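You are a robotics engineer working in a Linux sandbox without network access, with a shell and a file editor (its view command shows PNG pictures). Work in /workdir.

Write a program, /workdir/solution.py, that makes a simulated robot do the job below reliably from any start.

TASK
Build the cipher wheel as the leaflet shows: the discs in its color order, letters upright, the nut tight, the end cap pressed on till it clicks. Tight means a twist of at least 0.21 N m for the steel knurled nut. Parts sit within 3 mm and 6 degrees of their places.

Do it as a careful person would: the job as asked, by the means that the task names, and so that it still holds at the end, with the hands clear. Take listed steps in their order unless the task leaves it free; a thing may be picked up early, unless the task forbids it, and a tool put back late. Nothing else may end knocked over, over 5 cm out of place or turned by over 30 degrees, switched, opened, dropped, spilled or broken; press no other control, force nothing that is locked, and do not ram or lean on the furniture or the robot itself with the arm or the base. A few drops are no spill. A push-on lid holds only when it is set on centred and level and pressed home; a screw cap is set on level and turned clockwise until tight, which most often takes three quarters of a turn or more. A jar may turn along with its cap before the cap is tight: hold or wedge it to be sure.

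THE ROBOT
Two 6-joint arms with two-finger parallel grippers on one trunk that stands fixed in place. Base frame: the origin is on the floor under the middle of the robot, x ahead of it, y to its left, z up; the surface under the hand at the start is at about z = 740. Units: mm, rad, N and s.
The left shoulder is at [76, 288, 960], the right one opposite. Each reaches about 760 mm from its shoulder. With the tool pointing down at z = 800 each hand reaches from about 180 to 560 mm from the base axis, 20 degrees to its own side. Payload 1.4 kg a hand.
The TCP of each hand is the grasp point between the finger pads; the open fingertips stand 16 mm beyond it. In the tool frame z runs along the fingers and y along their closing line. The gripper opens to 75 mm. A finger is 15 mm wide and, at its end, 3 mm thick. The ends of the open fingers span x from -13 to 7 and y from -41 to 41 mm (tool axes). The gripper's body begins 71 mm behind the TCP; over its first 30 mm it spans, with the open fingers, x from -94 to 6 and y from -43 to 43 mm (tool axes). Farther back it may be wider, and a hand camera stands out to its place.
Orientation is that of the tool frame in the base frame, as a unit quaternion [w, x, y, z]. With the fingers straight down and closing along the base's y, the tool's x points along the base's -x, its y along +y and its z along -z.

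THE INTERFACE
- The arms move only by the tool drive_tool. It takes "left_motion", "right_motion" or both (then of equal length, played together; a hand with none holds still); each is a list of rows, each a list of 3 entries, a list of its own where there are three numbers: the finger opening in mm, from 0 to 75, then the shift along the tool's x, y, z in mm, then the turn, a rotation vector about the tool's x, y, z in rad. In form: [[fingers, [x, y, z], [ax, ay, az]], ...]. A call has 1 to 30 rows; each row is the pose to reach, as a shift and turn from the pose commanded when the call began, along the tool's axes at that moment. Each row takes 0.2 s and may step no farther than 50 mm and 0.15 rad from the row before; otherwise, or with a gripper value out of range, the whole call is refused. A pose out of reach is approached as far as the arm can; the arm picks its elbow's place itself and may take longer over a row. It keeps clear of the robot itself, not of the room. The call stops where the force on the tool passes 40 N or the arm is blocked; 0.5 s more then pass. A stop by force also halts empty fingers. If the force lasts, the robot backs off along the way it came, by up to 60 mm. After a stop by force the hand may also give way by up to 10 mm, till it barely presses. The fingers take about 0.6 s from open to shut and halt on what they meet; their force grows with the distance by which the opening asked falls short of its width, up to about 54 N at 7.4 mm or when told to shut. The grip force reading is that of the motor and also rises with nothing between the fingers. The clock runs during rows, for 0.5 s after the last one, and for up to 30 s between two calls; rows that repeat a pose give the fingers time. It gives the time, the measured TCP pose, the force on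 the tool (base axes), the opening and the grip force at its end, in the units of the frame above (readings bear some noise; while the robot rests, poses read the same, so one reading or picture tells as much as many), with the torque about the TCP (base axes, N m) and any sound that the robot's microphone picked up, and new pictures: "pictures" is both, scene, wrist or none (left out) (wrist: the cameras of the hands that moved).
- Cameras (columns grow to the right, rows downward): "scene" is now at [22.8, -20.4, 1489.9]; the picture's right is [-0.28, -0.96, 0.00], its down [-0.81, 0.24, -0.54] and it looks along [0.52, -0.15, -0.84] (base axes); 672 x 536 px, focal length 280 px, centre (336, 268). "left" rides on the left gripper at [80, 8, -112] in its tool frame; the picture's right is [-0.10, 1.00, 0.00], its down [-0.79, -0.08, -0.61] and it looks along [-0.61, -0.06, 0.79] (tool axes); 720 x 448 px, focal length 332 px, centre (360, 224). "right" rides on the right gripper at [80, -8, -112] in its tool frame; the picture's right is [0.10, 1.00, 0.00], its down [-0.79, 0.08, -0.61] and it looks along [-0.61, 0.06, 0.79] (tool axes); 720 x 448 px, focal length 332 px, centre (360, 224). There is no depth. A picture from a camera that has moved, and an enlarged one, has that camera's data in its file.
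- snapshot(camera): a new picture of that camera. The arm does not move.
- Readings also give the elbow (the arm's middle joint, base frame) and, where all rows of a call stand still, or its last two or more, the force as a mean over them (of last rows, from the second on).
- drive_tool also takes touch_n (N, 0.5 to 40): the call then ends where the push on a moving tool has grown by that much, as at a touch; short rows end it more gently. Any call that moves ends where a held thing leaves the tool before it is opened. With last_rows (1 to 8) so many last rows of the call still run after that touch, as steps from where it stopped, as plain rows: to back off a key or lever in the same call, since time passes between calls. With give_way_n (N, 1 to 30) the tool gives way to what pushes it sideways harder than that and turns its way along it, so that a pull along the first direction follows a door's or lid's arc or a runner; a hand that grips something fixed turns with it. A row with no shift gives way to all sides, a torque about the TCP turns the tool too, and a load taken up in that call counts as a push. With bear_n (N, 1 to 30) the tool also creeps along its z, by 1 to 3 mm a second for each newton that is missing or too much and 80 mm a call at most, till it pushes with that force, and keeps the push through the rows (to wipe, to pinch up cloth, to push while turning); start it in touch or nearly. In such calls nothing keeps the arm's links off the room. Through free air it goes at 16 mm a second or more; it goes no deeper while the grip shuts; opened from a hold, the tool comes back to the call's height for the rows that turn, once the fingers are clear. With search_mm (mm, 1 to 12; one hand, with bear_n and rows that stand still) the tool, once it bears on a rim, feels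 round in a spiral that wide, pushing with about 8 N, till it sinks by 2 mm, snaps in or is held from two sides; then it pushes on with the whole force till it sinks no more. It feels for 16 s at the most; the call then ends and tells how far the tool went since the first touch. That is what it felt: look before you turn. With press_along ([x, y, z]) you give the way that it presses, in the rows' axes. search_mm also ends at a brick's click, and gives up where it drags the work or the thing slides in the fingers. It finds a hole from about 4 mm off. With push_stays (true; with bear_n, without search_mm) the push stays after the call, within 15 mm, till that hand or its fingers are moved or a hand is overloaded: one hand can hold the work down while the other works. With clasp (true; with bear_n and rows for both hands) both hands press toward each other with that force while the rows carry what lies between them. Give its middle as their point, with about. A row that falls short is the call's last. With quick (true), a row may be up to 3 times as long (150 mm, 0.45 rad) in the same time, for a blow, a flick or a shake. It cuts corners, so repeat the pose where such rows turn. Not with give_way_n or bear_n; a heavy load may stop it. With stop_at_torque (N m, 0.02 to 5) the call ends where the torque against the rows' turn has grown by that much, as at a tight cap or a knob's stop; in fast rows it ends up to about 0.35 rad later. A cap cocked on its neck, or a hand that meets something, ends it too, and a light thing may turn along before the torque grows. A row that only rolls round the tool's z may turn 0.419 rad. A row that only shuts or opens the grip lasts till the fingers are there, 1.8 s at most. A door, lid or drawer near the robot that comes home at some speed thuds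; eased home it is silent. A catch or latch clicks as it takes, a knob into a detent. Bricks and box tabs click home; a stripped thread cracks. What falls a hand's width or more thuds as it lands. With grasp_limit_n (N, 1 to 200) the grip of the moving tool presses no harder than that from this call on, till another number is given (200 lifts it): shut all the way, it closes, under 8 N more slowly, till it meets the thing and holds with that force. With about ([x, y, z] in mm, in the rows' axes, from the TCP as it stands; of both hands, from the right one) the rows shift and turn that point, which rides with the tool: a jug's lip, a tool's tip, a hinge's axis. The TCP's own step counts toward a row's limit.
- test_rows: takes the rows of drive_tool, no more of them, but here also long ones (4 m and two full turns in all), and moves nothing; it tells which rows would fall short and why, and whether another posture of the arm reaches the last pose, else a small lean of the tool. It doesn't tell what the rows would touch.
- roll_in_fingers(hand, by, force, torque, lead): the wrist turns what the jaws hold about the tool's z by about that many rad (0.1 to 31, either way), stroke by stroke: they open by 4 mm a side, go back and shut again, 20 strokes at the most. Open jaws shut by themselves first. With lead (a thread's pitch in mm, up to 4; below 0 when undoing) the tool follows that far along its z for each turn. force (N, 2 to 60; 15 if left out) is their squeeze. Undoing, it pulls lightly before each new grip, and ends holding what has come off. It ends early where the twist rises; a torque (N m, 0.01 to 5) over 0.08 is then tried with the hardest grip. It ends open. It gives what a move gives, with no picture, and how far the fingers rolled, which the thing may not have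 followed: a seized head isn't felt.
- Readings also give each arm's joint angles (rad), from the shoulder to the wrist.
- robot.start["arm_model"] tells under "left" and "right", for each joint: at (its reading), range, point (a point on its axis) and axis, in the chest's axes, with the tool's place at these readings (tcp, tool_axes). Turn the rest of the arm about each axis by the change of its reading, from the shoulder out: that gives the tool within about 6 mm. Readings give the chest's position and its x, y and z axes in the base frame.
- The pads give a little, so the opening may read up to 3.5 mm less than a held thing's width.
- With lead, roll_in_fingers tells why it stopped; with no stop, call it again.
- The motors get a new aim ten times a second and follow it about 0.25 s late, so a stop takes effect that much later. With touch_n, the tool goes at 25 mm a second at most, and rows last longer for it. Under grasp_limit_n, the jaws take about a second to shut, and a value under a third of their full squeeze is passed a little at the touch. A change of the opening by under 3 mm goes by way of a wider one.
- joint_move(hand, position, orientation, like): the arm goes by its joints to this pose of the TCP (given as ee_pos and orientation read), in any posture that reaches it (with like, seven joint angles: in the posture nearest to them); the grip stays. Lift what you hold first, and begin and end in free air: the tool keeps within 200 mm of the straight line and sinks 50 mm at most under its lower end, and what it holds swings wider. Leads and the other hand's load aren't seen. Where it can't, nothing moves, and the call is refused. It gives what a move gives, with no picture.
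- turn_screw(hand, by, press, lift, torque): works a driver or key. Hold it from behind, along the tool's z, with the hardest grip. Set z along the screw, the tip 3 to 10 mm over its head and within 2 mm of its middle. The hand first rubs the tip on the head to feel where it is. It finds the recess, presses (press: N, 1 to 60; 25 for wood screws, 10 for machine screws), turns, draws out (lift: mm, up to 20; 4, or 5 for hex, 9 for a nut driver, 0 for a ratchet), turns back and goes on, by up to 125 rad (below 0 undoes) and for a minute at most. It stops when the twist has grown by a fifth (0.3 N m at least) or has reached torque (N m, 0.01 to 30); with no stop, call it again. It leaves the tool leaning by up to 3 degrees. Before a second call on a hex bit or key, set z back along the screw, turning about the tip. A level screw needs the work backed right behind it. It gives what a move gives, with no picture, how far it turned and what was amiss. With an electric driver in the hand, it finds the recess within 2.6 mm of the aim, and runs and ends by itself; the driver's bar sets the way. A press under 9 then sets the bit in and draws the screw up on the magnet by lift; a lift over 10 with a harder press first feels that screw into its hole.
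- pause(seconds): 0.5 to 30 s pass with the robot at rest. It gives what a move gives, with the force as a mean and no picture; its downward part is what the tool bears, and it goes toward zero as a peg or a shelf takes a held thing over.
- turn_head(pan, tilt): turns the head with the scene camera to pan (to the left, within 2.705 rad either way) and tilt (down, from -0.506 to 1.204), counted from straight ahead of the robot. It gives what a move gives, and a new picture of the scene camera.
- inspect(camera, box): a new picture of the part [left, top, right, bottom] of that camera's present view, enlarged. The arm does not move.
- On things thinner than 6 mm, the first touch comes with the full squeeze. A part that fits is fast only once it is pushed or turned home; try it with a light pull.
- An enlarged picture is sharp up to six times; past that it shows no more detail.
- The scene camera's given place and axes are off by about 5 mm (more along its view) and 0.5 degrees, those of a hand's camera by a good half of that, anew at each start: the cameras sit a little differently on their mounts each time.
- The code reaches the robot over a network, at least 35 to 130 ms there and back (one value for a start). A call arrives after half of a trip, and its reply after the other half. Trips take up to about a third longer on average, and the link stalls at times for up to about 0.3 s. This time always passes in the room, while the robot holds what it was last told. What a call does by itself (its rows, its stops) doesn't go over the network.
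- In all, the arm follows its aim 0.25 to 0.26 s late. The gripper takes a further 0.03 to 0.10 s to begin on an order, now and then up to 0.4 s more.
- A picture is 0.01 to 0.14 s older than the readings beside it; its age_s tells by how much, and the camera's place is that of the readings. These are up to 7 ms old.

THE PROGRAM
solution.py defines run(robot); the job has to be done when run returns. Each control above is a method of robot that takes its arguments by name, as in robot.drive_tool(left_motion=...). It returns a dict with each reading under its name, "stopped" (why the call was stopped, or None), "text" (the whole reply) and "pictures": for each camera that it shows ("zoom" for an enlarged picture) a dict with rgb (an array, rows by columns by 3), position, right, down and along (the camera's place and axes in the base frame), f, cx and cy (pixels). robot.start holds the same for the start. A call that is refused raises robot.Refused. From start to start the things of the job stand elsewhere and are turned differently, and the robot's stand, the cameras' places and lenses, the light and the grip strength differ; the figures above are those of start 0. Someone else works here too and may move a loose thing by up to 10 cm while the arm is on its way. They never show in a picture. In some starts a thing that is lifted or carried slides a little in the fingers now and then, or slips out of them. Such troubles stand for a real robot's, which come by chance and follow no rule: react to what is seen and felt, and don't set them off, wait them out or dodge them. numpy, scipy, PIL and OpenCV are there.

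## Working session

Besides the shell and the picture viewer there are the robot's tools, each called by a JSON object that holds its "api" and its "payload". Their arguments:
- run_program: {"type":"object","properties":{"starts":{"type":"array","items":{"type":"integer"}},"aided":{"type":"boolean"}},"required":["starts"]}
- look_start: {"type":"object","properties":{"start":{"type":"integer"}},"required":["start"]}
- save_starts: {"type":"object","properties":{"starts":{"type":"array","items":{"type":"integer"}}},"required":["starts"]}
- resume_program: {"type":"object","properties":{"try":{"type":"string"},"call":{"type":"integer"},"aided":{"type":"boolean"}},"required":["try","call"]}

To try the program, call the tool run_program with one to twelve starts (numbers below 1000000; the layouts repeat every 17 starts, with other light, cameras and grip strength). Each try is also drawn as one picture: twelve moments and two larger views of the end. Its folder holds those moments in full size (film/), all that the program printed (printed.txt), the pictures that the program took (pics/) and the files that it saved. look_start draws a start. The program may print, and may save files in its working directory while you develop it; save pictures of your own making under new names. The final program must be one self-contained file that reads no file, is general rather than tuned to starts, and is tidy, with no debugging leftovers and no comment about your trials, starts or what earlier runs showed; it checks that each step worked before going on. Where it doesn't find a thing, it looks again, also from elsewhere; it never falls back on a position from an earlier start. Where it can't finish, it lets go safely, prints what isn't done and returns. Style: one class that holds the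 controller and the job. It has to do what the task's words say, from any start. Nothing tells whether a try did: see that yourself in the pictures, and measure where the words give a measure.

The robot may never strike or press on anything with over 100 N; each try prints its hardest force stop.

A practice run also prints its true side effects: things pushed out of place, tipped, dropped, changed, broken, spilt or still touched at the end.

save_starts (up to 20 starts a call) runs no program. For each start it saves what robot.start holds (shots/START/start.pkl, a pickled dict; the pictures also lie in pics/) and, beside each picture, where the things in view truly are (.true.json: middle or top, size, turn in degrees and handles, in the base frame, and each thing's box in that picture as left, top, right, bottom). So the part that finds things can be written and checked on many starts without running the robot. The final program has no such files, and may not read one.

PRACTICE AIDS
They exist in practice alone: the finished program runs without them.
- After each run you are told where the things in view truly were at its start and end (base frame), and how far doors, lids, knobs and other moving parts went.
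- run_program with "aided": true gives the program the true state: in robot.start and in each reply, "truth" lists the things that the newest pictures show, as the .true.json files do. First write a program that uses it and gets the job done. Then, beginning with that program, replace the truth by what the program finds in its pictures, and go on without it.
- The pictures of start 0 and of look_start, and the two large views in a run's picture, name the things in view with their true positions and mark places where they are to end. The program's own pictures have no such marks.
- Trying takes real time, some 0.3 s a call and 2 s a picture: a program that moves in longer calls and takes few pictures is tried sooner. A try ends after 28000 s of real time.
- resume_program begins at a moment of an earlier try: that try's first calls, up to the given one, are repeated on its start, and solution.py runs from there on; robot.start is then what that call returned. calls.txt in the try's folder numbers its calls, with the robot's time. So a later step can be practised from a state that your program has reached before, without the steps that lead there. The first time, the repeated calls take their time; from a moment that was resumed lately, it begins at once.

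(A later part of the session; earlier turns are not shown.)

```bash
cd /workdir && ls && wc -l src/*.py && cat src/a_head.py && cat src/z_dev.py
```

```text
__pycache__
dev
mk.sh
pics
runs
shots
solution.py
src
src_v0
src_v1
src_v2
src_v3
src_v4
src_v5
src_v6
start0
tools
view
    82 src/a_head.py
   332 src/b_vision.py
   238 src/c_find.py
   163 src/d_plan.py
   938 src/e_job.py
   135 src/z_dev.py
  1888 total
"""Builds the cipher wheel with two arms: discs, posts, bridge, nut and end cap on the foot.

The head camera finds the parts. A hand camera then measures each part before it is grasped, and
again, together with the foot, before it is set on. Lengths are in mm, angles in rad. A tool pose
is the vector (x, y, z, yaw, tilt, side); a part's origin is the middle of its underside.
"""
import math
from collections import namedtuple
from functools import partial
from itertools import product
from types import SimpleNamespace

import cv2
import numpy as np
from scipy import ndimage
from scipy.spatial import ConvexHull, cKDTree
from scipy.spatial.transform import Rotation

DEGREE = math.pi / 180
UP = np.array([0.0, 0.0, 1.0])
TABLE = 740.0
SIDE = {"left": 1, "right": -1}

# The leaflet's order of the discs, from the foot up.
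DISC_ORDER = ("blue", "yellow", "red", "white", "purple", "orange", "teal")

# Hue, hue tolerance, saturation range and brightness range of the surfaces.
COLOURS = {
    "blue": (216, 18, 0.40, 1.0, 0.10, 1.0),
    "yellow": (50, 11, 0.40, 1.0, 0.25, 1.0),
    "red": (3, 8, 0.42, 1.0, 0.20, 1.0),
    "white": (0, 180, 0.0, 0.25, 0.35, 1.0),
    "purple": (272, 25, 0.28, 1.0, 0.12, 1.0),
    "orange": (27, 8, 0.68, 1.0, 0.20, 1.0),
    "teal": (177, 16, 0.40, 1.0, 0.20, 1.0),
    "steel": (0, 180, 0.0, 0.27, 0.10, 1.0),
    "maple": (47, 14, 0.15, 0.56, 0.30, 1.0),
    "green": (128, 48, 0.12, 0.60, 0.06, 0.60),
    "brass": (36, 20, 0.70, 1.0, 0.10, 1.0),
    "grey": (0, 180, 0.0, 0.32, 0.12, 0.75),
}

# An upright cylinder (size: radius) or box (size: half length, half width), centred at x on the
# part's long axis. Holes in its top are (x, radius); bevel rounds its (lower, upper) rim; bands are
# the colours of its side, from the bottom up.
Solid = namedtuple("Solid", "low high size colour x holes bevel bands", defaults=(0.0, (), (0.0, 0.0), ()))

PLATE_TOP, AXLE_TOP, DISC_HEIGHT, TENON, POST_SPAN, HOLDER_SPAN = 16.6, 140.5, 12.0, 9.6, 40.0, 24.0
PLATE = Solid(0, PLATE_TOP, (60, 40), "green", holes=((-POST_SPAN, 4), (POST_SPAN, 4)))
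HOLDER = Solid(0, 16, (45, 17), "grey", holes=((-HOLDER_SPAN, 4), (HOLDER_SPAN, 4)))
DISC = Solid(0, DISC_HEIGHT, (24,), None, holes=((0, 4.3),), bevel=(1.0, 1.0))
BRIDGE = Solid(0, 10, (52, 12), "maple", holes=((-POST_SPAN, 4.3), (0, 4.3), (POST_SPAN, 4.3)))
NUT = Solid(3.4, 14, (14.4,), "steel", holes=((0, 4.4),))
CAP = Solid(0, 20, (7.7,), "white", bevel=(0.0, 6.8))
POST = (Solid(TENON, 95.6, (6.8,), "brass"), Solid(0, TENON, (3.9,), None, bevel=(3.0, 0.0)),
        Solid(95.6, 106.3, (3.9,), None, bevel=(0.0, 3.0)))
POST_MIDDLE = 52.6 * UP

# Heights above the foot's underside.
POST_SEAT, BRIDGE_SEAT, THREAD_BOTTOM, NUT_SEAT, THREAD_TOP, CAP_SEAT = 7.0, 103.4, 110.4, 113.4, 120.5, 131.0
# The axle would meet the palm if a disc were carried lower; from here it slides down.
DISC_RELEASE = 66.0
# The nut is let go just above the thread: in a firm grip, it would jolt the foot as it takes.
NUT_RELEASE = THREAD_TOP + 6
# A part arrives this far above where it goes in.
HOVER = 18.0
# A part that leans more than this is grasped across its slope.
ASLANT = 0.2
NUT_LEAD = 1.25
# In N m: the twist that counts as tight, and what the wrist's friction adds to its reading.
NUT_TWIST, WRIST_FRICTION = 0.21, 0.07

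# Points of the tool: the middle of the pads near their ends, the ends' corners, and corners of the open hand.
PAD = np.array([-2.0, 0.0, 10.0])
FINGERTIPS = np.array([[6.0, 0.0, 16.0], [-8.0, 0.0, 16.0]])
HAND = np.array([(x, sign * y, z) for sign in (-1, 1) for x, y, z in (
    (7, 42, 16), (-13, 42, 16), (7, 50, -14), (-28, 50, -14), (7, 62, -28), (-60, 64, -28), (-94, 64, -66),
    (112, 32, -98), (112, 32, -140))], float)
# The hand camera's place, and the angle between the fingers and its line of sight to their ends.
CAMERA, CAMERA_SLANT = np.array([80.0, 0.0, -112.0]), 32 * DEGREE
# The front and the top of the robot's stand.
STAND_FRONT, STAND_TOP = 166.0, 856.0


# ================================================================ development logging
import pickle, time, traceback, copy, os
np.set_printoptions(precision=1, suppress=True, linewidth=200)
DEV = SimpleNamespace(n=0, t=0.0, truth=[], b=None, pics={}, cpu=time.process_time())
def log(*a):
    with open('log.txt', 'a') as f: print('%3d %5.1f' % (DEV.n, DEV.t), *a, file=f)
def dump(name, obj):
    with open(name, 'ab') as f: pickle.dump(obj, f)
class Proxy:
    def __init__(s, robot): s.r = robot; s.start = robot.start; s.Refused = robot.Refused; s.keep('start', {}, robot.start)
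    def keep(s, name, kw, r):
        DEV.t = r.get('t', DEV.t)
        if r.get('truth'): DEV.truth = r['truth']
        dump('log.pkl', (DEV.n, name, {k: v for k, v in r.items() if k != 'pictures'}, kw))
        if name == 'drive_tool':
            h = 'left' if 'left_motion' in kw else 'right'
            extra = [l for l in r['text'].split('\n') if not l.startswith(('t:', 'left_', 'right_', 'chest', 'head pan', 'stops so far', 'stopped', 'truth')) and 'joints allow' not in l]
            st = r['stopped']
            if st and 'changed by as much' in st: st = 'TOUCH ' + st[11:17]
            opts = {k: v for k, v in kw.items() if k in ('touch_n', 'search_mm', 'stop_at_torque')}
            log('     drive', h[0], len(kw[h + '_motion']), opts or '', np.array(r[h + '_ee_pos']), 'gap', r[h + '_finger_gap'], 'F', r[h + '_force'], 'M', r[h + '_moment'], st or '', [e[:200] for e in extra] or '')
    def __getattr__(s, name):
        def call(**kw):
            r = getattr(s.r, name)(**kw); DEV.n += 1; s.keep(name, kw, r); return r
        return call
def pack(view):
    key = hash(view.rgb[::16, ::16].tobytes())
    if key not in DEV.pics:
        DEV.pics[key] = 'v%03d_%d.png' % (DEV.n, len(DEV.pics)); os.makedirs('views', exist_ok=True)
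        cv2.imwrite('views/' + DEV.pics[key], np.uint8(view.rgb[..., ::-1] * 255 + .5), [cv2.IMWRITE_PNG_COMPRESSION, 1])
    return dict(file=DEV.pics[key], origin=view.origin.copy(), axes=view.axes.copy(), focal=view.focal, centre=view.centre, clear=np.packbits(view.clear), screens=[[plain(list(a)), b] for a, b in view.screens])
def plain(x):
    if isinstance(x, Solid): return ('Solid', tuple(x))
    if isinstance(x, list): return [plain(v) for v in x]
    return copy.deepcopy(x)
def spy(name, describe):
    inner = globals()[name]
    def outer(view, *a, **k):
        a += tuple(k.values()); t = time.process_time(); r = inner(view, *a)
        dump('views.pkl', (DEV.n, name, pack(view), [plain(v) for v in a if not isinstance(v, np.ndarray) or v.size < 50], plain(r), DEV.truth))
        log('   ', name, describe(r, *a), '%.1fs' % (time.process_time() - t))
        return r
    globals()[name] = outer
def deg(v): return np.degrees(v)
for nm in ('locate_foot',): spy(nm, lambda r, s, g, *a: 'm %.2f e %.2f q %.2f d %s yaw %.1f lean %s' % (r.match, r.edges, r.quality, r.origin - g.origin, deg(wrapped(yaw_of(r) - yaw_of(g))), deg(r.axes[:2, 2])))
spy('locate_fallen_post', lambda r, g, *a: 'm %.2f from %s to %s axis %s true %s' % (r.match, to_world(g, POST_MIDDLE), to_world(r, POST_MIDDLE), r.axes[:, 2] * 100, truth_of('brass post')))
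spy('locate', lambda r, s, g, *a: '%s m %.2f q %.2f d %s yaw %.1f lean %s' % (s[0].colour, r.match, r.quality, r.origin - g.origin, deg(wrapped(yaw_of(r) - yaw_of(g))), deg(r.axes[:2, 2])))
spy('fit_held', lambda r, t, s, g, d: '%s m %.2f q %.2f d %s rot %s' % ('SLID' if r.slid else '', r.match, r.quality, (r.origin - g.origin) @ t.axes, deg(Rotation.from_matrix(r.axes @ g.axes.T).as_rotvec() @ t.axes)))
spy('fit_held_post', lambda r, t, s, g, d: '%s q %.2f d %s rot %s' % ('SLID' if r.slid else '', r.quality, (r.origin - g.origin) @ t.axes, deg(Rotation.from_matrix(r.axes @ g.axes.T).as_rotvec() @ t.axes)))
spy('fit_fingertips', lambda r, t, g: 'q %.2f %s' % (r.quality, to_local(t, r.origin)))
spy('showing', lambda r, *a: '%.2f' % r)
spy('search_table', lambda r, s, *a: s[0].colour + ' ' + ' '.join('%.2f@%d,%d' % (p.match, *p.origin[:2]) for p in sorted(r, key=lambda p: -p.match)[:2]))
def true_of(name, near):
    key = {'nut': 'knurled', 'first post': 'brass post', 'second post': 'brass post'}.get(name, name.replace(' disc', ' cipher'))
    c = [t for t in DEV.truth if key in t['name']]
    return min(c, key=lambda t: np.linalg.norm(np.subtract(t['centre'], near))) if c else None
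def trace(name, after=None):
    inner = getattr(CipherWheelBuilder, name)
    def outer(self, *a, **k):
        names = [getattr(v, 'name') for v in a if hasattr(v, 'name')]
        if not after: log('==' if name in ('add', 'tighten', 'get_ready', 'survey', 'relay', 'back_off') else ' -', name, *names)
        try: r = inner(self, *a, **k)
        except RuntimeError as e:
            if not getattr(e, 'told', 0): log('!!', name, e); e.told = 1
            raise
        if after: after(self, r, *a, **k)
        return r
    setattr(CipherWheelBuilder, name, outer)
def after_sight(self, r, arm, thing, *a, **k):
    if arm.held and thing is self.foot:
        est = self.held_place(arm).origin - self.seat_of(arm.held, 0).origin
        h, f = true_of(arm.held.name, self.held_place(arm).origin + 50 * UP), true_of('foot', 0)
        if h and f:
            y = f['yaw'] * DEGREE; y = yaw_of(self.foot.place) + wrapped(y - yaw_of(self.foot.place), math.pi)
            tr = np.subtract(h['centre'], f['centre']) - arm.held.x * np.array([math.cos(y), math.sin(y), 0]); tr[2] = h['foot_top_z'][0] - TABLE
            mid = to_world(self.held_place(arm), max(s.high for s in arm.held.solids) / 2 * UP) - self.seat_of(arm.held, 0).origin; mid[2] = est[2]
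            log('    OVER est', est, 'true', tr, 'tilt', h['tilt'], 'ERR', mid - tr)
        else: log('    OVER est', est)
def after_plan(self, r, *a):
    log('    plan', r and '%s cost %.1f tilt %.0f take yaw %.0f' % (r.arm.name, r.cost, deg(r.take[4]), deg(r.take[3])))
for name in ('add', 'tighten', 'get_ready', 'survey', 'relay', 'back_off', 'calibrate', 'grasp', 'put_down', 'line_up', 'lower_in', 'release', 'twist_tight', 'press_cap', 'confirm_seated', 'look_at', 'peek'): trace(name)
trace('plan_putting', lambda s, r, *a: log('    put yaw', r and (round(deg(r.yaw)), round(float(r.cost), 1)))); trace('sight', after_sight); trace('plan_transfer', after_plan)
trace('depth_error', lambda s, r, *a: log('    depth error', r))
trace('plan_site', lambda s, r: log('    site', r[0].origin, 'from', s.foot.place.origin, [t.name for t in r[1]]))
trace('plan_strokes', lambda s, r: log('    strokes', r.arm.name, deg([r.tilt, r.first, r.last])))
trace('measure_errors', lambda s, r, arm: log('    lean', deg(Rotation.from_matrix(r[0]).as_rotvec()), 'shift', r[1]))
def run(robot):
    try:
        b = CipherWheelBuilder(Proxy(robot))
        if BUILT:
            b.built = [*b.discs, *b.posts, b.bridge, b.nut][:BUILT]
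            for p in b.posts:
                if p in b.built: p.slot = None
            b.update_models()
            inner = b.add; b.add = lambda part: None if part in b.built else inner(part)
            b.plan_site = lambda: (b.foot.place, [])
        HOOK(b)
        b.build()
    except Exception:
        log(traceback.format_exc()); print(traceback.format_exc()[-600:])
    log('END cpu %.0f' % (time.process_time() - DEV.cpu))
def truth_of(key): return [(t['centre'], t['tilt'], t['yaw']) for t in DEV.truth if key in t['name']]
spy('find_swung_post', lambda r, t, g: 'ends %.2f alpha %.1f' % (r.match, deg(math.atan2(*(-r.axes[:, 2] @ t.axes)[[0, 2]]))))
for name in ('rehang', 'lay_down', 'has_landed_well', 'require', 'fetch'): trace(name)
trace('rehang', lambda s, r, arm: log('    hangs at', deg(s.upright_tilt(arm)), 'tool tilt', deg(s.pose(arm)[4]), truth_of('brass post')))
def drop_test(b, drops):
    """Opens the fingers on purpose for two rows: name -> list of (move since the grasp, share of its rows)."""
    inner, count = b.drive, {}
    def drive(arm, rows, *a, **k):
        for other in b.arms:
            if not other.held: count[other.name] = 0
        todo = arm.held and drops.get(arm.held.name)
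        if todo:
            if count[arm.name] == todo[0][0]:
                at = min(int(todo.pop(0)[1] * len(rows)), len(rows) - 1)
                rows = list(rows) + [rows[-1]] * 3
                rows[at:at + 2] = [(arm.held.width + 12, *r[1:]) for r in rows[at:at + 2]]
                log('EXP drop', arm.held.name, at, len(rows))
            count[arm.name] += 1
        return inner(arm, rows, *a, **k)
    b.drive = drive
def HOOK(b):
    start = int(os.getcwd().split('start')[-1])
    if start in DROPS: drop_test(b, DROPS[start])
    if 3000 <= start < 4000:
        b.discs = []; b.update_models()
        inner = b.add; b.add = lambda part: None if part is b.cap else inner(part)
DROPS = {3000: {'first post': [(1, .3)], 'second post': [(0, .7)]},
         3001: {'first post': [(1, .5)], 'second post': [(1, .2)]},
         3002: {'first post': [(0, .9)], 'second post': [(1, .6)]},
         3003: {'first post': [(1, .1)], 'second post': [(1, .4)]},
         3004: {'first post': [(1, .7)], 'bridge': [(1, .4)]},
         3005: {'second post': [(1, .4)], 'nut': [(1, .4)]}}
```

```bash
cd /workdir && sed -n 1,480p src/e_job.py
```

```text
# ---------------------------------------------------------------- the job

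TILTS = np.arange(-30, 41, 5) * DEGREE
STROKE_TILTS = np.arange(0, 31, 5) * DEGREE
TURNS = np.arange(-180, 180, 10) * DEGREE
# Where a part is tried, in turn, around the place at which it seems to go in.
OFFSETS = np.vstack([np.zeros((2, 3)), circle(0, 0, 3, np.array([0, 3, 1, 4, 2, 5]) * math.pi / 3)])
# The match at which a thing counts as seen, and as plainly seen.
SURE, PLAIN = 0.22, 0.33
TRIES = 7


def make_thing(name, solids, width=0.0, opening=0.0, tip=0.0, seat=0.0, **more):
    """A thing of the job. It is grasped with the fingertips at the height tip, where it is width wide.

    On the foot it belongs at x. Its underside meets the foot at the height entry, is let go at lowest,
    after it has been lowered by fall, and ends at seat. A part is adrift from when it is grasped until
    it is known to stand again: if it leaves the fingers meanwhile, it may lie anyhow, most likely near its
    trail, the last stretch along which it was carried.
    """
    usual = {"place": None, "last_place": None, "slot": None, "last_slot": None, "adrift": False, "trail": None,
             "misses": [], "x": 0.0, "entry": AXLE_TOP, "lowest": seat, "rise": 44, "tilt": 26 * DEGREE,
             "offsets": (0,), "plain": PLAIN}
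    thing = SimpleNamespace(name=name, solids=solids, width=width, opening=opening, tip=tip, seat=seat, **usual | more)
    thing.fall = thing.entry + HOVER - thing.lowest
    return thing


def first_good(plans):
    """The first of the plans that costs little, or else the cheapest; None if there is none."""
    tried = []
    for plan in filter(None, plans):
        tried.append(plan)
        if plan.cost < 6:
            break
    return min(tried, key=lambda plan: plan.cost, default=None)


class CipherWheelBuilder:
    def __init__(self, robot):
        self.robot, self.state, self.random = robot, robot.start, np.random.default_rng(0)
        self.arms = [SimpleNamespace(name=name, side=side, lean=np.eye(3), shift=np.zeros(3), camera=None,
                                     opening=75.0, held=None, grip=None, grasp=None, parked=False)
                     for name, side in SIDE.items()]
        self.foot = make_thing("foot", foot_solids(), 7.8, 50, 85, rise=20)
        self.holder = make_thing("post holder", [])
        self.discs = [make_thing(f"{colour} disc", [DISC._replace(colour=colour)], 47, 66, 2.5, seat,
                                 lowest=max(seat, DISC_RELEASE))
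                      for colour, seat in zip(DISC_ORDER, PLATE_TOP + DISC_HEIGHT * np.arange(len(DISC_ORDER)))]
        self.posts = [make_thing(f"{name} post", list(POST), 13, 30, 83, POST_SEAT, entry=PLATE_TOP, tilt=31 * DEGREE,
                                 slot=sign * HOLDER_SPAN, x=sign * POST_SPAN)
                      for name, sign in (("first", 1), ("second", -1))]
        self.bridge = make_thing("bridge", [BRIDGE], 23, 45, 2, BRIDGE_SEAT, offsets=spread(40, 20), plain=0.55)
        self.nut = make_thing("nut", [NUT], 28, 52, 3, THREAD_TOP, lowest=NUT_RELEASE)
        self.cap = make_thing("end cap", [CAP], 14.4, 40, 5, CAP_SEAT)
        self.built, self.nut_height, self.heard, self.setbacks = [], THREAD_TOP, "", 0
        self.scene, self.table, self.clutter = None, None, np.zeros((0, 3))
        self.surveyed, self.calibrated = False, False
        self.update_models()

    # ---- the map

    def update_models(self):
        self.holder.solids = holder_solids([post.slot for post in self.posts if post.slot])
        self.foot.solids = foot_solids([disc.solids[0].colour for disc in self.discs if disc in self.built],
                                       [post.x for post in self.posts if post in self.built], self.bridge in self.built,
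                                       self.nut_height if self.nut in self.built else None, self.cap in self.built)

    def loose_things(self):
        """The things that are on the table by themselves, the larger ones first."""
        things = [self.foot, self.holder, self.bridge, *self.discs, self.nut, self.cap]
        things += [post for post in self.posts if post.adrift]
        return [thing for thing in things if thing not in self.built and not self.arm_with(thing)]

    def arm_with(self, part):
        return next((arm for arm in self.arms if arm.held is part), None)

    def slot_place(self, slot):
        return frame(to_world(self.holder.place, [slot, 0, HOLDER.high - TENON]), axes=self.holder.place.axes)

    def place_of(self, part):
        return self.slot_place(part.slot) if part.slot else part.place

    def seat_of(self, part, height):
        return frame(to_world(self.foot.place, [part.x, 0, height]), axes=self.foot.place.axes)

    def obstacles(self, without=None):
        points = np.vstack([self.clutter] + [to_world(thing.place, surface_points(thing.solids))
                                             for thing in self.loose_things() if thing.place])
        if without is None or self.place_of(without) is None:
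            return points
        local = to_local(self.place_of(without), points)
        return points[np.all([solid_distance(solid, local) > 1 for solid in without.solids], axis=0)]

    def likely(self, origins, thing):
        """Those origins at which the thing would not overlap another one; for a dropped part, those near its trail."""
        if thing.adrift:
            return origins[cKDTree(thing.trail[:, :2]).query(origins[:, :2])[0] < 70 + 60 * self.setbacks]
        for other in self.loose_things():
            if other is not thing and other.place and not other.adrift:
                distance = solid_distance(other.solids[0], to_local(other.place, origins))
                origins = origins[distance > thing.solids[0].size[-1] - 8]
        return origins

    def set_place(self, thing, seen, earlier):
        if not thing.adrift:
            thing.place = standing(seen, earlier)
        else:
            thing.place = seen if is_angular(thing.solids) else sloping(seen)

    # ---- moving

    def tool(self, arm):
        w, x, y, z = self.state[arm.name + "_orientation"]
        return frame(self.state[arm.name + "_ee_pos"] + arm.shift,
                     axes=arm.lean @ Rotation.from_quat([x, y, z, w]).as_matrix())

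    def pose(self, arm):
        return pose_of(arm, self.tool(arm))

    def gap(self, arm):
        return self.state[arm.name + "_finger_gap"]

    def tip_height(self, arm):
        return to_world(self.tool(arm), FINGERTIPS)[:, 2].min() - TABLE

    def held_place(self, arm):
        return placed_in(self.tool(arm), arm.grip)

    def drive(self, arm, rows, look=False, **options):
        """Plays the rows (opening, shift, turn) and returns why they were stopped, if they were."""
        rows = [[float(opening), list(map(float, shift)), list(map(float, turn))] for opening, shift, turn in rows]
        start = arm.held and self.held_place(arm)
        self.state = self.robot.drive_tool(**{arm.name + "_motion": rows}, pictures="wrist" if look else "none", **options)
        self.heard += str(self.state.get("heard") or "")
        arm.opening, arm.parked = rows[-1][0], False
        if arm.held:
            arm.held.trail = np.linspace(start.origin, self.held_place(arm).origin, 21)
            if self.gap(arm) < arm.held.width - 4:
                lost, arm.held = arm.held, None
                raise RuntimeError(f"the {lost.name} has slipped out of the fingers")
        return self.state["stopped"]

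    def move(self, arm, *corners, opening=None, then=None, speed=40, look=False, **options):
        """Goes through the poses at that opening; then is the opening to end with."""
        opening = arm.opening if opening is None else opening
        start = self.pose(arm)
        poses = eased(np.array([start, *corners]), speed)
        for first in range(0, len(poses), 18):
            chunk, axes = poses[first:first + 18], axes_of(start)
            turns = Rotation.from_matrix(axes.T @ axes_of(chunk)).as_rotvec()
            rows = [(opening, shift, turn) for shift, turn in zip((chunk - start)[:, :3] @ arm.lean.T @ axes, turns)]
            last = first + 18 >= len(poses)
            if last and (look or then is not None):
                rows.append((opening if then is None else then, *rows[-1][1:]))
            stopped = self.drive(arm, rows, look and last, **options)
            if stopped:
                raise RuntimeError(f"the {arm.name} arm was stopped on its way ({stopped})")
            start = chunk[-1]
            if np.linalg.norm(self.tool(arm).origin - start[:3]) > (55 if arm.held is self.foot else 25):
                raise RuntimeError(f"the {arm.name} arm does not get where it is sent")

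    def travel(self, arm, goal, opening=None, look=True):
        for other in self.arms:
            if other is not arm:
                self.park(other)
        self.go_round(arm, goal, opening, look)

    def go_round(self, arm, goal, opening, look):
        vias = plan_route(arm, self.pose(arm), goal, self.obstacles(), self.random)
        self.move(arm, *vias, goal, opening=opening, look=look)

    def park(self, arm):
        """Takes the hand to its side, out of the head's view; with no map yet, close by the shoulder."""
        if arm.parked:
            return
        corners = [np.r_[shoulder_of(arm) + [radius * math.cos(yaw), radius * math.sin(yaw), -10], yaw, 0, 0]
                   for radius, yaw in zip([170] * 4, np.linspace(bearing_of(arm, self.tool(arm).origin),
                                                                 arm.side * 55 * DEGREE, 4))]
        if self.table is None:
            self.move(arm, *corners)
        else:
            self.go_round(arm, corners[-1], None, False)
        arm.parked = True

    def feel_down(self, arm, depth, force, look=False):
        """Lowers the tool by depth at the most, and tells whether it has touched something."""
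        down = self.tool(arm).axes.T @ arm.lean @ -UP
        steps = np.linspace(0, depth, min(30, math.ceil(max(depth, 1) / 5)) + 1)[1:]
        return bool(self.drive(arm, [(arm.opening, down * step, np.zeros(3)) for step in steps], look, touch_n=force))

    def set_fingers(self, arm, opening, look=False, **options):
        self.drive(arm, [(opening, np.zeros(3), np.zeros(3))], look, **options)

    # ---- looking

    def survey(self):
        """Finds the loose things and the clutter around them with the head camera."""
        for arm in self.arms:
            self.park(arm)
        pan = 0.0 if self.table is None or self.foot.place else self.random.uniform(-0.3, 0.3)
        self.state = self.robot.turn_head(pan=pan, tilt=1.08)
        self.scene = make_view(self.state["pictures"]["scene"])
        self.scene.bare = table_mask(self.scene)
        self.table = table_outline(self.scene, self.scene.bare)
        origins = grid(np.arange(180, 720, 3), spread(540, 3), [TABLE])
        origins = origins[depth_inside(self.table, origins) > -5]
        views = [self.zoom(origins[abs(origins[:, 1] - y) < 150]) for y in (260, -170)]
        earlier = [(thing, thing.place) for thing in self.loose_things()]
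        for thing, _ in earlier:
            thing.place = None
        for thing, place in earlier:
            found = [seen for view in views for seen in search_table(view, thing.solids, self.likely(origins, thing))]
            if place:
                found.append(SimpleNamespace(origin=place.origin, axes=place.axes, match=PLAIN))
            for seen in found:
                doubts = sum(np.linalg.norm((seen.origin - miss)[:2]) < 20 for miss in thing.misses)
                seen.match *= 0.6 ** (doubts + bool(place and np.linalg.norm(seen.origin - place.origin) > 130))
            best = max(found, key=lambda seen: seen.match, default=None)
            if best and best.match > SURE:
                self.set_place(thing, best, place)
                for view in views:
                    paint_solids(view.clear, view, thing.solids[thing is self.foot:], best, 0, 1)
        self.update_clutter()

    def update_clutter(self):
        """All that the head sees on the table, other than the known things, is clutter to be kept clear of."""
        for thing in self.loose_things():
            if thing.place:
                paint_solids(self.scene.bare, self.scene, thing.solids, thing.place, 1, 3)
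        self.clutter = clutter_points(self.scene, self.scene.bare, self.table)

    def zoom(self, points, factor=3.2):
        """An enlarged picture of that stretch of the table; the dark floor would spoil its exposure."""
        size, pixels = np.array(self.scene.clear.shape[::-1]), project(self.scene, points)
        half = size / factor / 2
        middle = np.clip([pixels[:, 0].mean(), pixels[:, 1].max() + 6 - half[1]], half, size - half)
        box = [int(value) for value in np.r_[middle - half, middle + half]]
        return make_view(self.robot.inspect(camera="scene", box=box)["pictures"]["zoom"])

    def hand_view(self, arm, doubt=0.7):
        """The hand camera's picture, set right for the arm's errors, with the hand and its load marked as hidden.

        It also measures how the load sits in the fingers.
        """
        view, tool = self.plain_hand_view(arm)
        if arm.held:
            hide_hand(view, tool, self.gap(arm) / 2, front_only=True)
            view.screens = [(thing.solids, thing.place) for thing in (self.foot, self.holder) if thing.place]
            fit = fit_held_post if arm.held in self.posts else fit_held
            seen = fit(view, tool, arm.held.solids, placed_in(tool, arm.grasp), doubt)
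            arm.grip, view.screens = seen_from(tool, seen), []
            if seen.slid:
                arm.grasp = arm.grip
            paint_solids(view.clear, view, arm.held.solids, seen, 0, 2)
        hide_hand(view, tool, self.gap(arm) / 2)
        return view

    def plain_hand_view(self, arm):
        pictures = self.state["pictures"]
        if arm.name not in pictures:
            pictures.update(self.robot.snapshot(camera=arm.name)["pictures"])
        view, tool = make_view(pictures[arm.name]), self.tool(arm)
        if arm.camera:
            vars(view).update(vars(placed_in(tool, arm.camera)))
        return view, tool

    def sight(self, arm, thing, reach, lean=None):
        """Measures a thing with the hand camera, looking wider if it has been moved. Returns the view."""
        view = self.hand_view(arm)
        lean = lean or (1.5 if thing is self.foot else 0.7) * DEGREE
        rise = max(4, min(10, 0.4 * thing.solids[0].size[0])) if reach > 10 else 4
        find = partial(locate_foot if thing is self.foot else locate, rise=rise, lean=lean)
        find = locate_fallen if thing.adrift else find
        seen = find(view, thing.solids, thing.place, reach)
        outlined = thing is self.foot and seen.quality > 0.6
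        if seen.match < thing.plain and not outlined:
            middle = to_world(thing.place, thing.solids[0].high / 2 * UP)[:2]
            origins = self.likely(grid(middle[0] + spread(135, 3), middle[1] + spread(135, 3), [TABLE]), thing)
            for start in search_table(view, thing.solids, origins, 2):
                elsewhere = find(view, thing.solids, start if thing.adrift else standing(start, thing.place), 6)
                if elsewhere.match > max(seen.match, PLAIN):
                    seen = elsewhere
        if seen.match < SURE and not outlined:
            thing.misses.append(thing.place.origin)
            raise RuntimeError(f"the {thing.name} is not where it was seen")
        thing.adrift &= thing in self.posts or lean_of(seen) > 0.1 or seen.origin[2] > TABLE + 6
        self.note(arm, view, thing, seen, turned(np.cross(seen.axes[:, 2], UP)) if thing is self.foot else np.eye(3))
        thing.misses.clear()
        return view

    def glance(self, arm, thing, rise):
        """Measures a thing once more from close by, unless it is hidden or in deep shade there."""
        view = self.hand_view(arm)
        seen = locate(view, thing.solids, thing.place, 5, rise, (2 if thing.adrift else 0.7) * DEGREE)
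        if seen.match > PLAIN:
            self.note(arm, view, thing, seen, np.eye(3))

    def note(self, arm, view, thing, seen, turn):
        """Enters a sighting in the map. A standing thing also corrects the arm's height, and its lean by turn."""
        if not thing.adrift:
            pivot = self.tool(arm).origin
            rise = (TABLE - (pivot + turn @ (seen.origin - pivot))[2]) * UP
            for place in (view, seen):
                place.origin, place.axes = pivot + turn @ (place.origin - pivot) + rise, turn @ place.axes
            arm.lean, arm.shift = turn @ arm.lean, arm.shift + rise
        self.set_place(thing, seen, thing.place)

    def viewpoint(self, arm, point, unrest=0.0):
        """A pose from which the hand camera sees the point; unrest varies the choice."""
        poses = holding_poses(point + 160 * UP, bearing_of(arm, point) + spread(60, 10) * DEGREE, TILTS[TILTS >= 0])
        poses[:, :2] -= (50 + 200 * poses[:, 4:5]) * np.c_[np.cos(poses[:, 3]), np.sin(poses[:, 3])]
        shifts = np.pad(np.vstack([np.zeros(3), circle(0, 30, 70, np.arange(6) * math.pi / 3)]), ((0, 0), (0, 3)))
        plans = []
        for shift in shifts:
            costs = holding_costs(arm, poses + shift, -15, 85, self.obstacles()) + 4 * shift.any()
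            costs += np.minimum(viewing_costs(poses + shift, point), 20) + unrest * self.random.random(len(costs))
            plans.append(SimpleNamespace(cost=costs.min(), pose=poses[costs.argmin()] + shift))
        return min(plans, key=lambda plan: plan.cost).pose

    def look_at(self, point, unrest=0.0):
        """Takes the nearer hand's camera to where it sees the point, and returns that arm."""
        arm = min(self.arms, key=lambda arm: radius_of(arm, point))
        self.travel(arm, self.viewpoint(arm, point, unrest), None if arm.held else 75)
        return arm

    def require(self, thing):
        """Searches the table with the hand cameras for a thing that the head has not found."""
        if thing.place:
            return
        points = grid([300, 460], [-200, 0, 200, 360], [TABLE])
        if thing.last_place:
            points = points[np.argsort(np.linalg.norm(points - thing.last_place.origin, axis=1))]
        if thing.adrift:
            points = np.vstack([thing.trail[[len(thing.trail) // 2, -1, 0]] * [1, 1, 0] + TABLE * UP, points])
        for look, point in enumerate(self.likely(points, thing) if self.calibrated else ()):
            view = self.hand_view(self.look_at(point, look + self.setbacks))
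            origins = self.likely(grid(point[0] + spread(170, 3), point[1] + spread(170, 3), [TABLE]), thing)
            found = self.search_dropped(view, thing, origins) if thing.adrift else search_table(view, thing.solids, origins)
            best = max(found, key=lambda seen: seen.match, default=None)
            if best and best.match > 2 * SURE:
                self.set_place(thing, best, None)
                self.update_clutter()
                return
        raise RuntimeError(f"the {thing.name} is not to be seen")

    def search_dropped(self, view, part, origins):
        """Candidates for a dropped part. Much else looks like a post, so what is known is left out for that."""
        for other in self.loose_things() if part in self.posts else ():
            if other.place:
                paint_solids(view.clear, view, other.solids[other in (self.foot, self.holder):], other.place, 0, 6)
        starts = sorted(search_table(view, part.solids, origins), key=lambda seen: -seen.match)[:2]
        if part in self.posts and self.holder.place:
            starts.append(self.slot_place(part.last_slot))
        found = [locate_fallen(view, part.solids, start, 10) for start in starts]
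        return [seen for seen in found if math.hypot(*to_local(self.foot.place, seen.origin)[:2]) > 15]

    def shows_seated(self, arm, part, reach):
        view, solids = self.sight(arm, self.foot, reach), moved(part.solids, part.seat, part.x)
        view.screens = [(self.foot.solids, self.foot.place)]
        colour = shown_colour(view, solids[0], self.foot.place) if part in self.discs else 1
        return showing(view, solids, self.foot.place) * colour > SURE

    def confirm_seated(self, part, arm=None):
        """Looks, from more than one side if need be, whether the part is in its place on the foot, and notes it if so."""
        self.built.append(part)
        self.update_models()
        seated = False
        try:
            seated = arm and self.shows_seated(arm, part, 8) or any(
                self.shows_seated(self.look_at(self.foot.place.origin + 60 * UP, unrest), part, 14) for unrest in (3, 6))
        finally:
            if not seated:
                self.built.remove(part)
                self.update_models()
        return seated

    def measure_errors(self, arm):
        """Finds the camera's place by the fingertips, and returns the arm's lean and shift as judged by the foot."""
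        for attempt in range(3):
            self.travel(arm, self.viewpoint(arm, self.foot.place.origin, 3 * attempt), 75)
            view, tool = self.plain_hand_view(arm)
            tips = fit_fingertips(view, tool, self.gap(arm) / 2)
            if tips.quality < 0.5:
                continue
            arm.camera = seen_from(frame(tips.origin, axes=tool.axes), view)
            view = self.hand_view(arm)
            plate = locate(view, [PLATE], self.foot.place, 45, 16, 4 * DEGREE)
            seen = locate_foot(view, self.foot.solids, plate, 8, 8, 3 * DEGREE)
            if seen.match > PLAIN:
                lean = self.foot.place.axes @ seen.axes.T
                return lean, self.foot.place.origin - tool.origin - lean @ (seen.origin - tool.origin)
        raise RuntimeError(f"the {arm.name} camera does not show the foot and the fingertips")

    def calibrate(self):
        """Brings both hands into line with the head's map. That counts only if the foot has stayed put meanwhile."""
        before = self.foot.place
        errors = [self.measure_errors(arm) for arm in self.arms]
        self.survey()
        corners = outline(PLATE, 0)[0]
        if not self.foot.place or abs(to_world(self.foot.place, corners) - to_world(before, corners)).max() > 5:
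            raise RuntimeError("the foot has been moved")
        for arm, (lean, shift) in zip(self.arms, errors):
            arm.lean, arm.shift = lean, shift
        self.calibrated = True

    # ---- choosing hand and pose

    def is_directed(self, part, place):
        """Whether the fingers have to close on the part from two given sides."""
        return part is self.bridge or lean_of(place) > ASLANT

    def holds(self, arm, part, place, rise, opening, offset):
        """The poses in which the arm could hold the part at that place, and their costs, by tilt and yaw."""
        yaws = yaw_of(place) + (np.array([0, math.pi]) if self.is_directed(part, place) else TURNS)
        bearing = bearing_of(arm, place.origin)
        poses = gripping_poses(part, place, bearing + wrapped(yaws - bearing), TILTS, offset)
        costs = holding_costs(arm, poses, rise, opening, self.obstacles(part)) + self.unrest(len(poses))
        costs += viewing_costs(raised(poses, rise), to_world(place, part.solids[0].high * UP))
        return poses.reshape(len(TILTS), -1, 6), costs.reshape(len(TILTS), -1)

    def unrest(self, count):
        """Random costs, so that a step is tried in another way after each setback."""
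        return 1.5 * self.setbacks * (self.random.random(count) + self.random.random())

    def plan_transfer(self, part, target, rise, tilts=(-1, 1)):
        """The best arm to bring the part to the target, and its pose for taking it; None if there is none."""
        best = SimpleNamespace(cost=np.inf)
        for arm, offset in product(self.arms, part.offsets):
            take_poses, take = self.holds(arm, part, self.place_of(part), part.rise, part.opening, offset)
            _, put = self.holds(arm, part, target, rise, part.width + 12, offset)
            costs = take[:, :, None] + put[:, None, :] + 0.5 * arm.parked + math.sqrt(2 * abs(offset))
            costs[(TILTS < tilts[0]) | (TILTS > tilts[1])] = np.inf
            if part is self.foot:
                costs[:, ~np.eye(len(TURNS), dtype=bool)] = np.inf
            tilt, yaw, _ = np.unravel_index(costs.argmin(), costs.shape)
            if costs.min() < best.cost:
                best = SimpleNamespace(cost=costs.min(), arm=arm, take=take_poses[tilt, yaw], offset=offset)
        return best if best.cost < np.inf else None

    def plan_assembly(self, part):
        return self.plan_transfer(part, self.seat_of(part, part.lowest), part.fall, (-11 * DEGREE, part.tilt))

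    def free_places(self, part, carrier, site):
        """Free places for the part from where it can be taken to the foot's site, the best first."""
        spots = grid(np.arange(260, 560, 10), np.arange(-340, 440, 10), [TABLE])
        size, builder = np.hypot(*(part.solids[0].size + (0,))[:2]), min(self.arms, key=lambda a: radius_of(a, site.origin))
        taken = np.vstack([self.obstacles(part), to_world(site, surface_points(self.foot.solids))])
        room = cKDTree(taken[:, :2]).query(spots[:, :2])[0] - size
        headroom = cKDTree(taken).query(spots + 130 * UP)[0]
        costs = 10 * (shortfall(room, 40) + shortfall(headroom, 90) + shortfall(depth_inside(self.table, spots) - size, 40))
        costs += np.maximum(radius_of(carrier, spots) - 490, 0) / 20 + np.maximum(radius_of(builder, spots) - 450, 0) / 20
        costs += np.linalg.norm(spots - (part.place or part.last_place).origin, axis=1) / 1000
        for _ in range(6):
            spot = spots[costs.argmin()]
            costs[np.linalg.norm(spots - spot, axis=1) < 40] = np.inf
            yield frame(spot, bearing_of(carrier, spot))

    def plan_site(self):
        """The place for the foot from which the arms reach it and the parts best, and the parts that are in its way."""
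        here = self.foot.place
        sites = np.vstack([here.origin, grid(np.arange(280, 520, 10), spread(200, 10), [TABLE])])
        radii = np.array([radius_of(arm, sites) for arm in self.arms])
        costs = np.linalg.norm(sites - here.origin, axis=1) / 150 + 2.0 * (np.arange(len(sites)) > 0)
        costs += (np.maximum(radii - 470, 0) / 80).sum(0) + np.maximum(radii.min(0) - 460, 0) / 25 + 20 * (radii.min(0) > 505)
        plate = PLATE._replace(high=200)
        blocking = {}
        for thing in self.loose_things()[1:]:
            points = to_world(thing.place, surface_points(thing.solids[:1]))
            room = solid_distance(plate, (points - sites[:, None]) @ here.axes).min(1)
            direct = np.any([(radius < 520) & (radius_of(arm, thing.place.origin) < 575)
                             for arm, radius in zip(self.arms, radii)], axis=0)
            blocking[thing.name] = room < 14
            if thing is self.holder:
                costs[1:] += 100 * shortfall(room[1:], 40)
                costs += 20 * ~direct
            else:
                costs += 1.5 * (blocking[thing.name] | ~direct)
```

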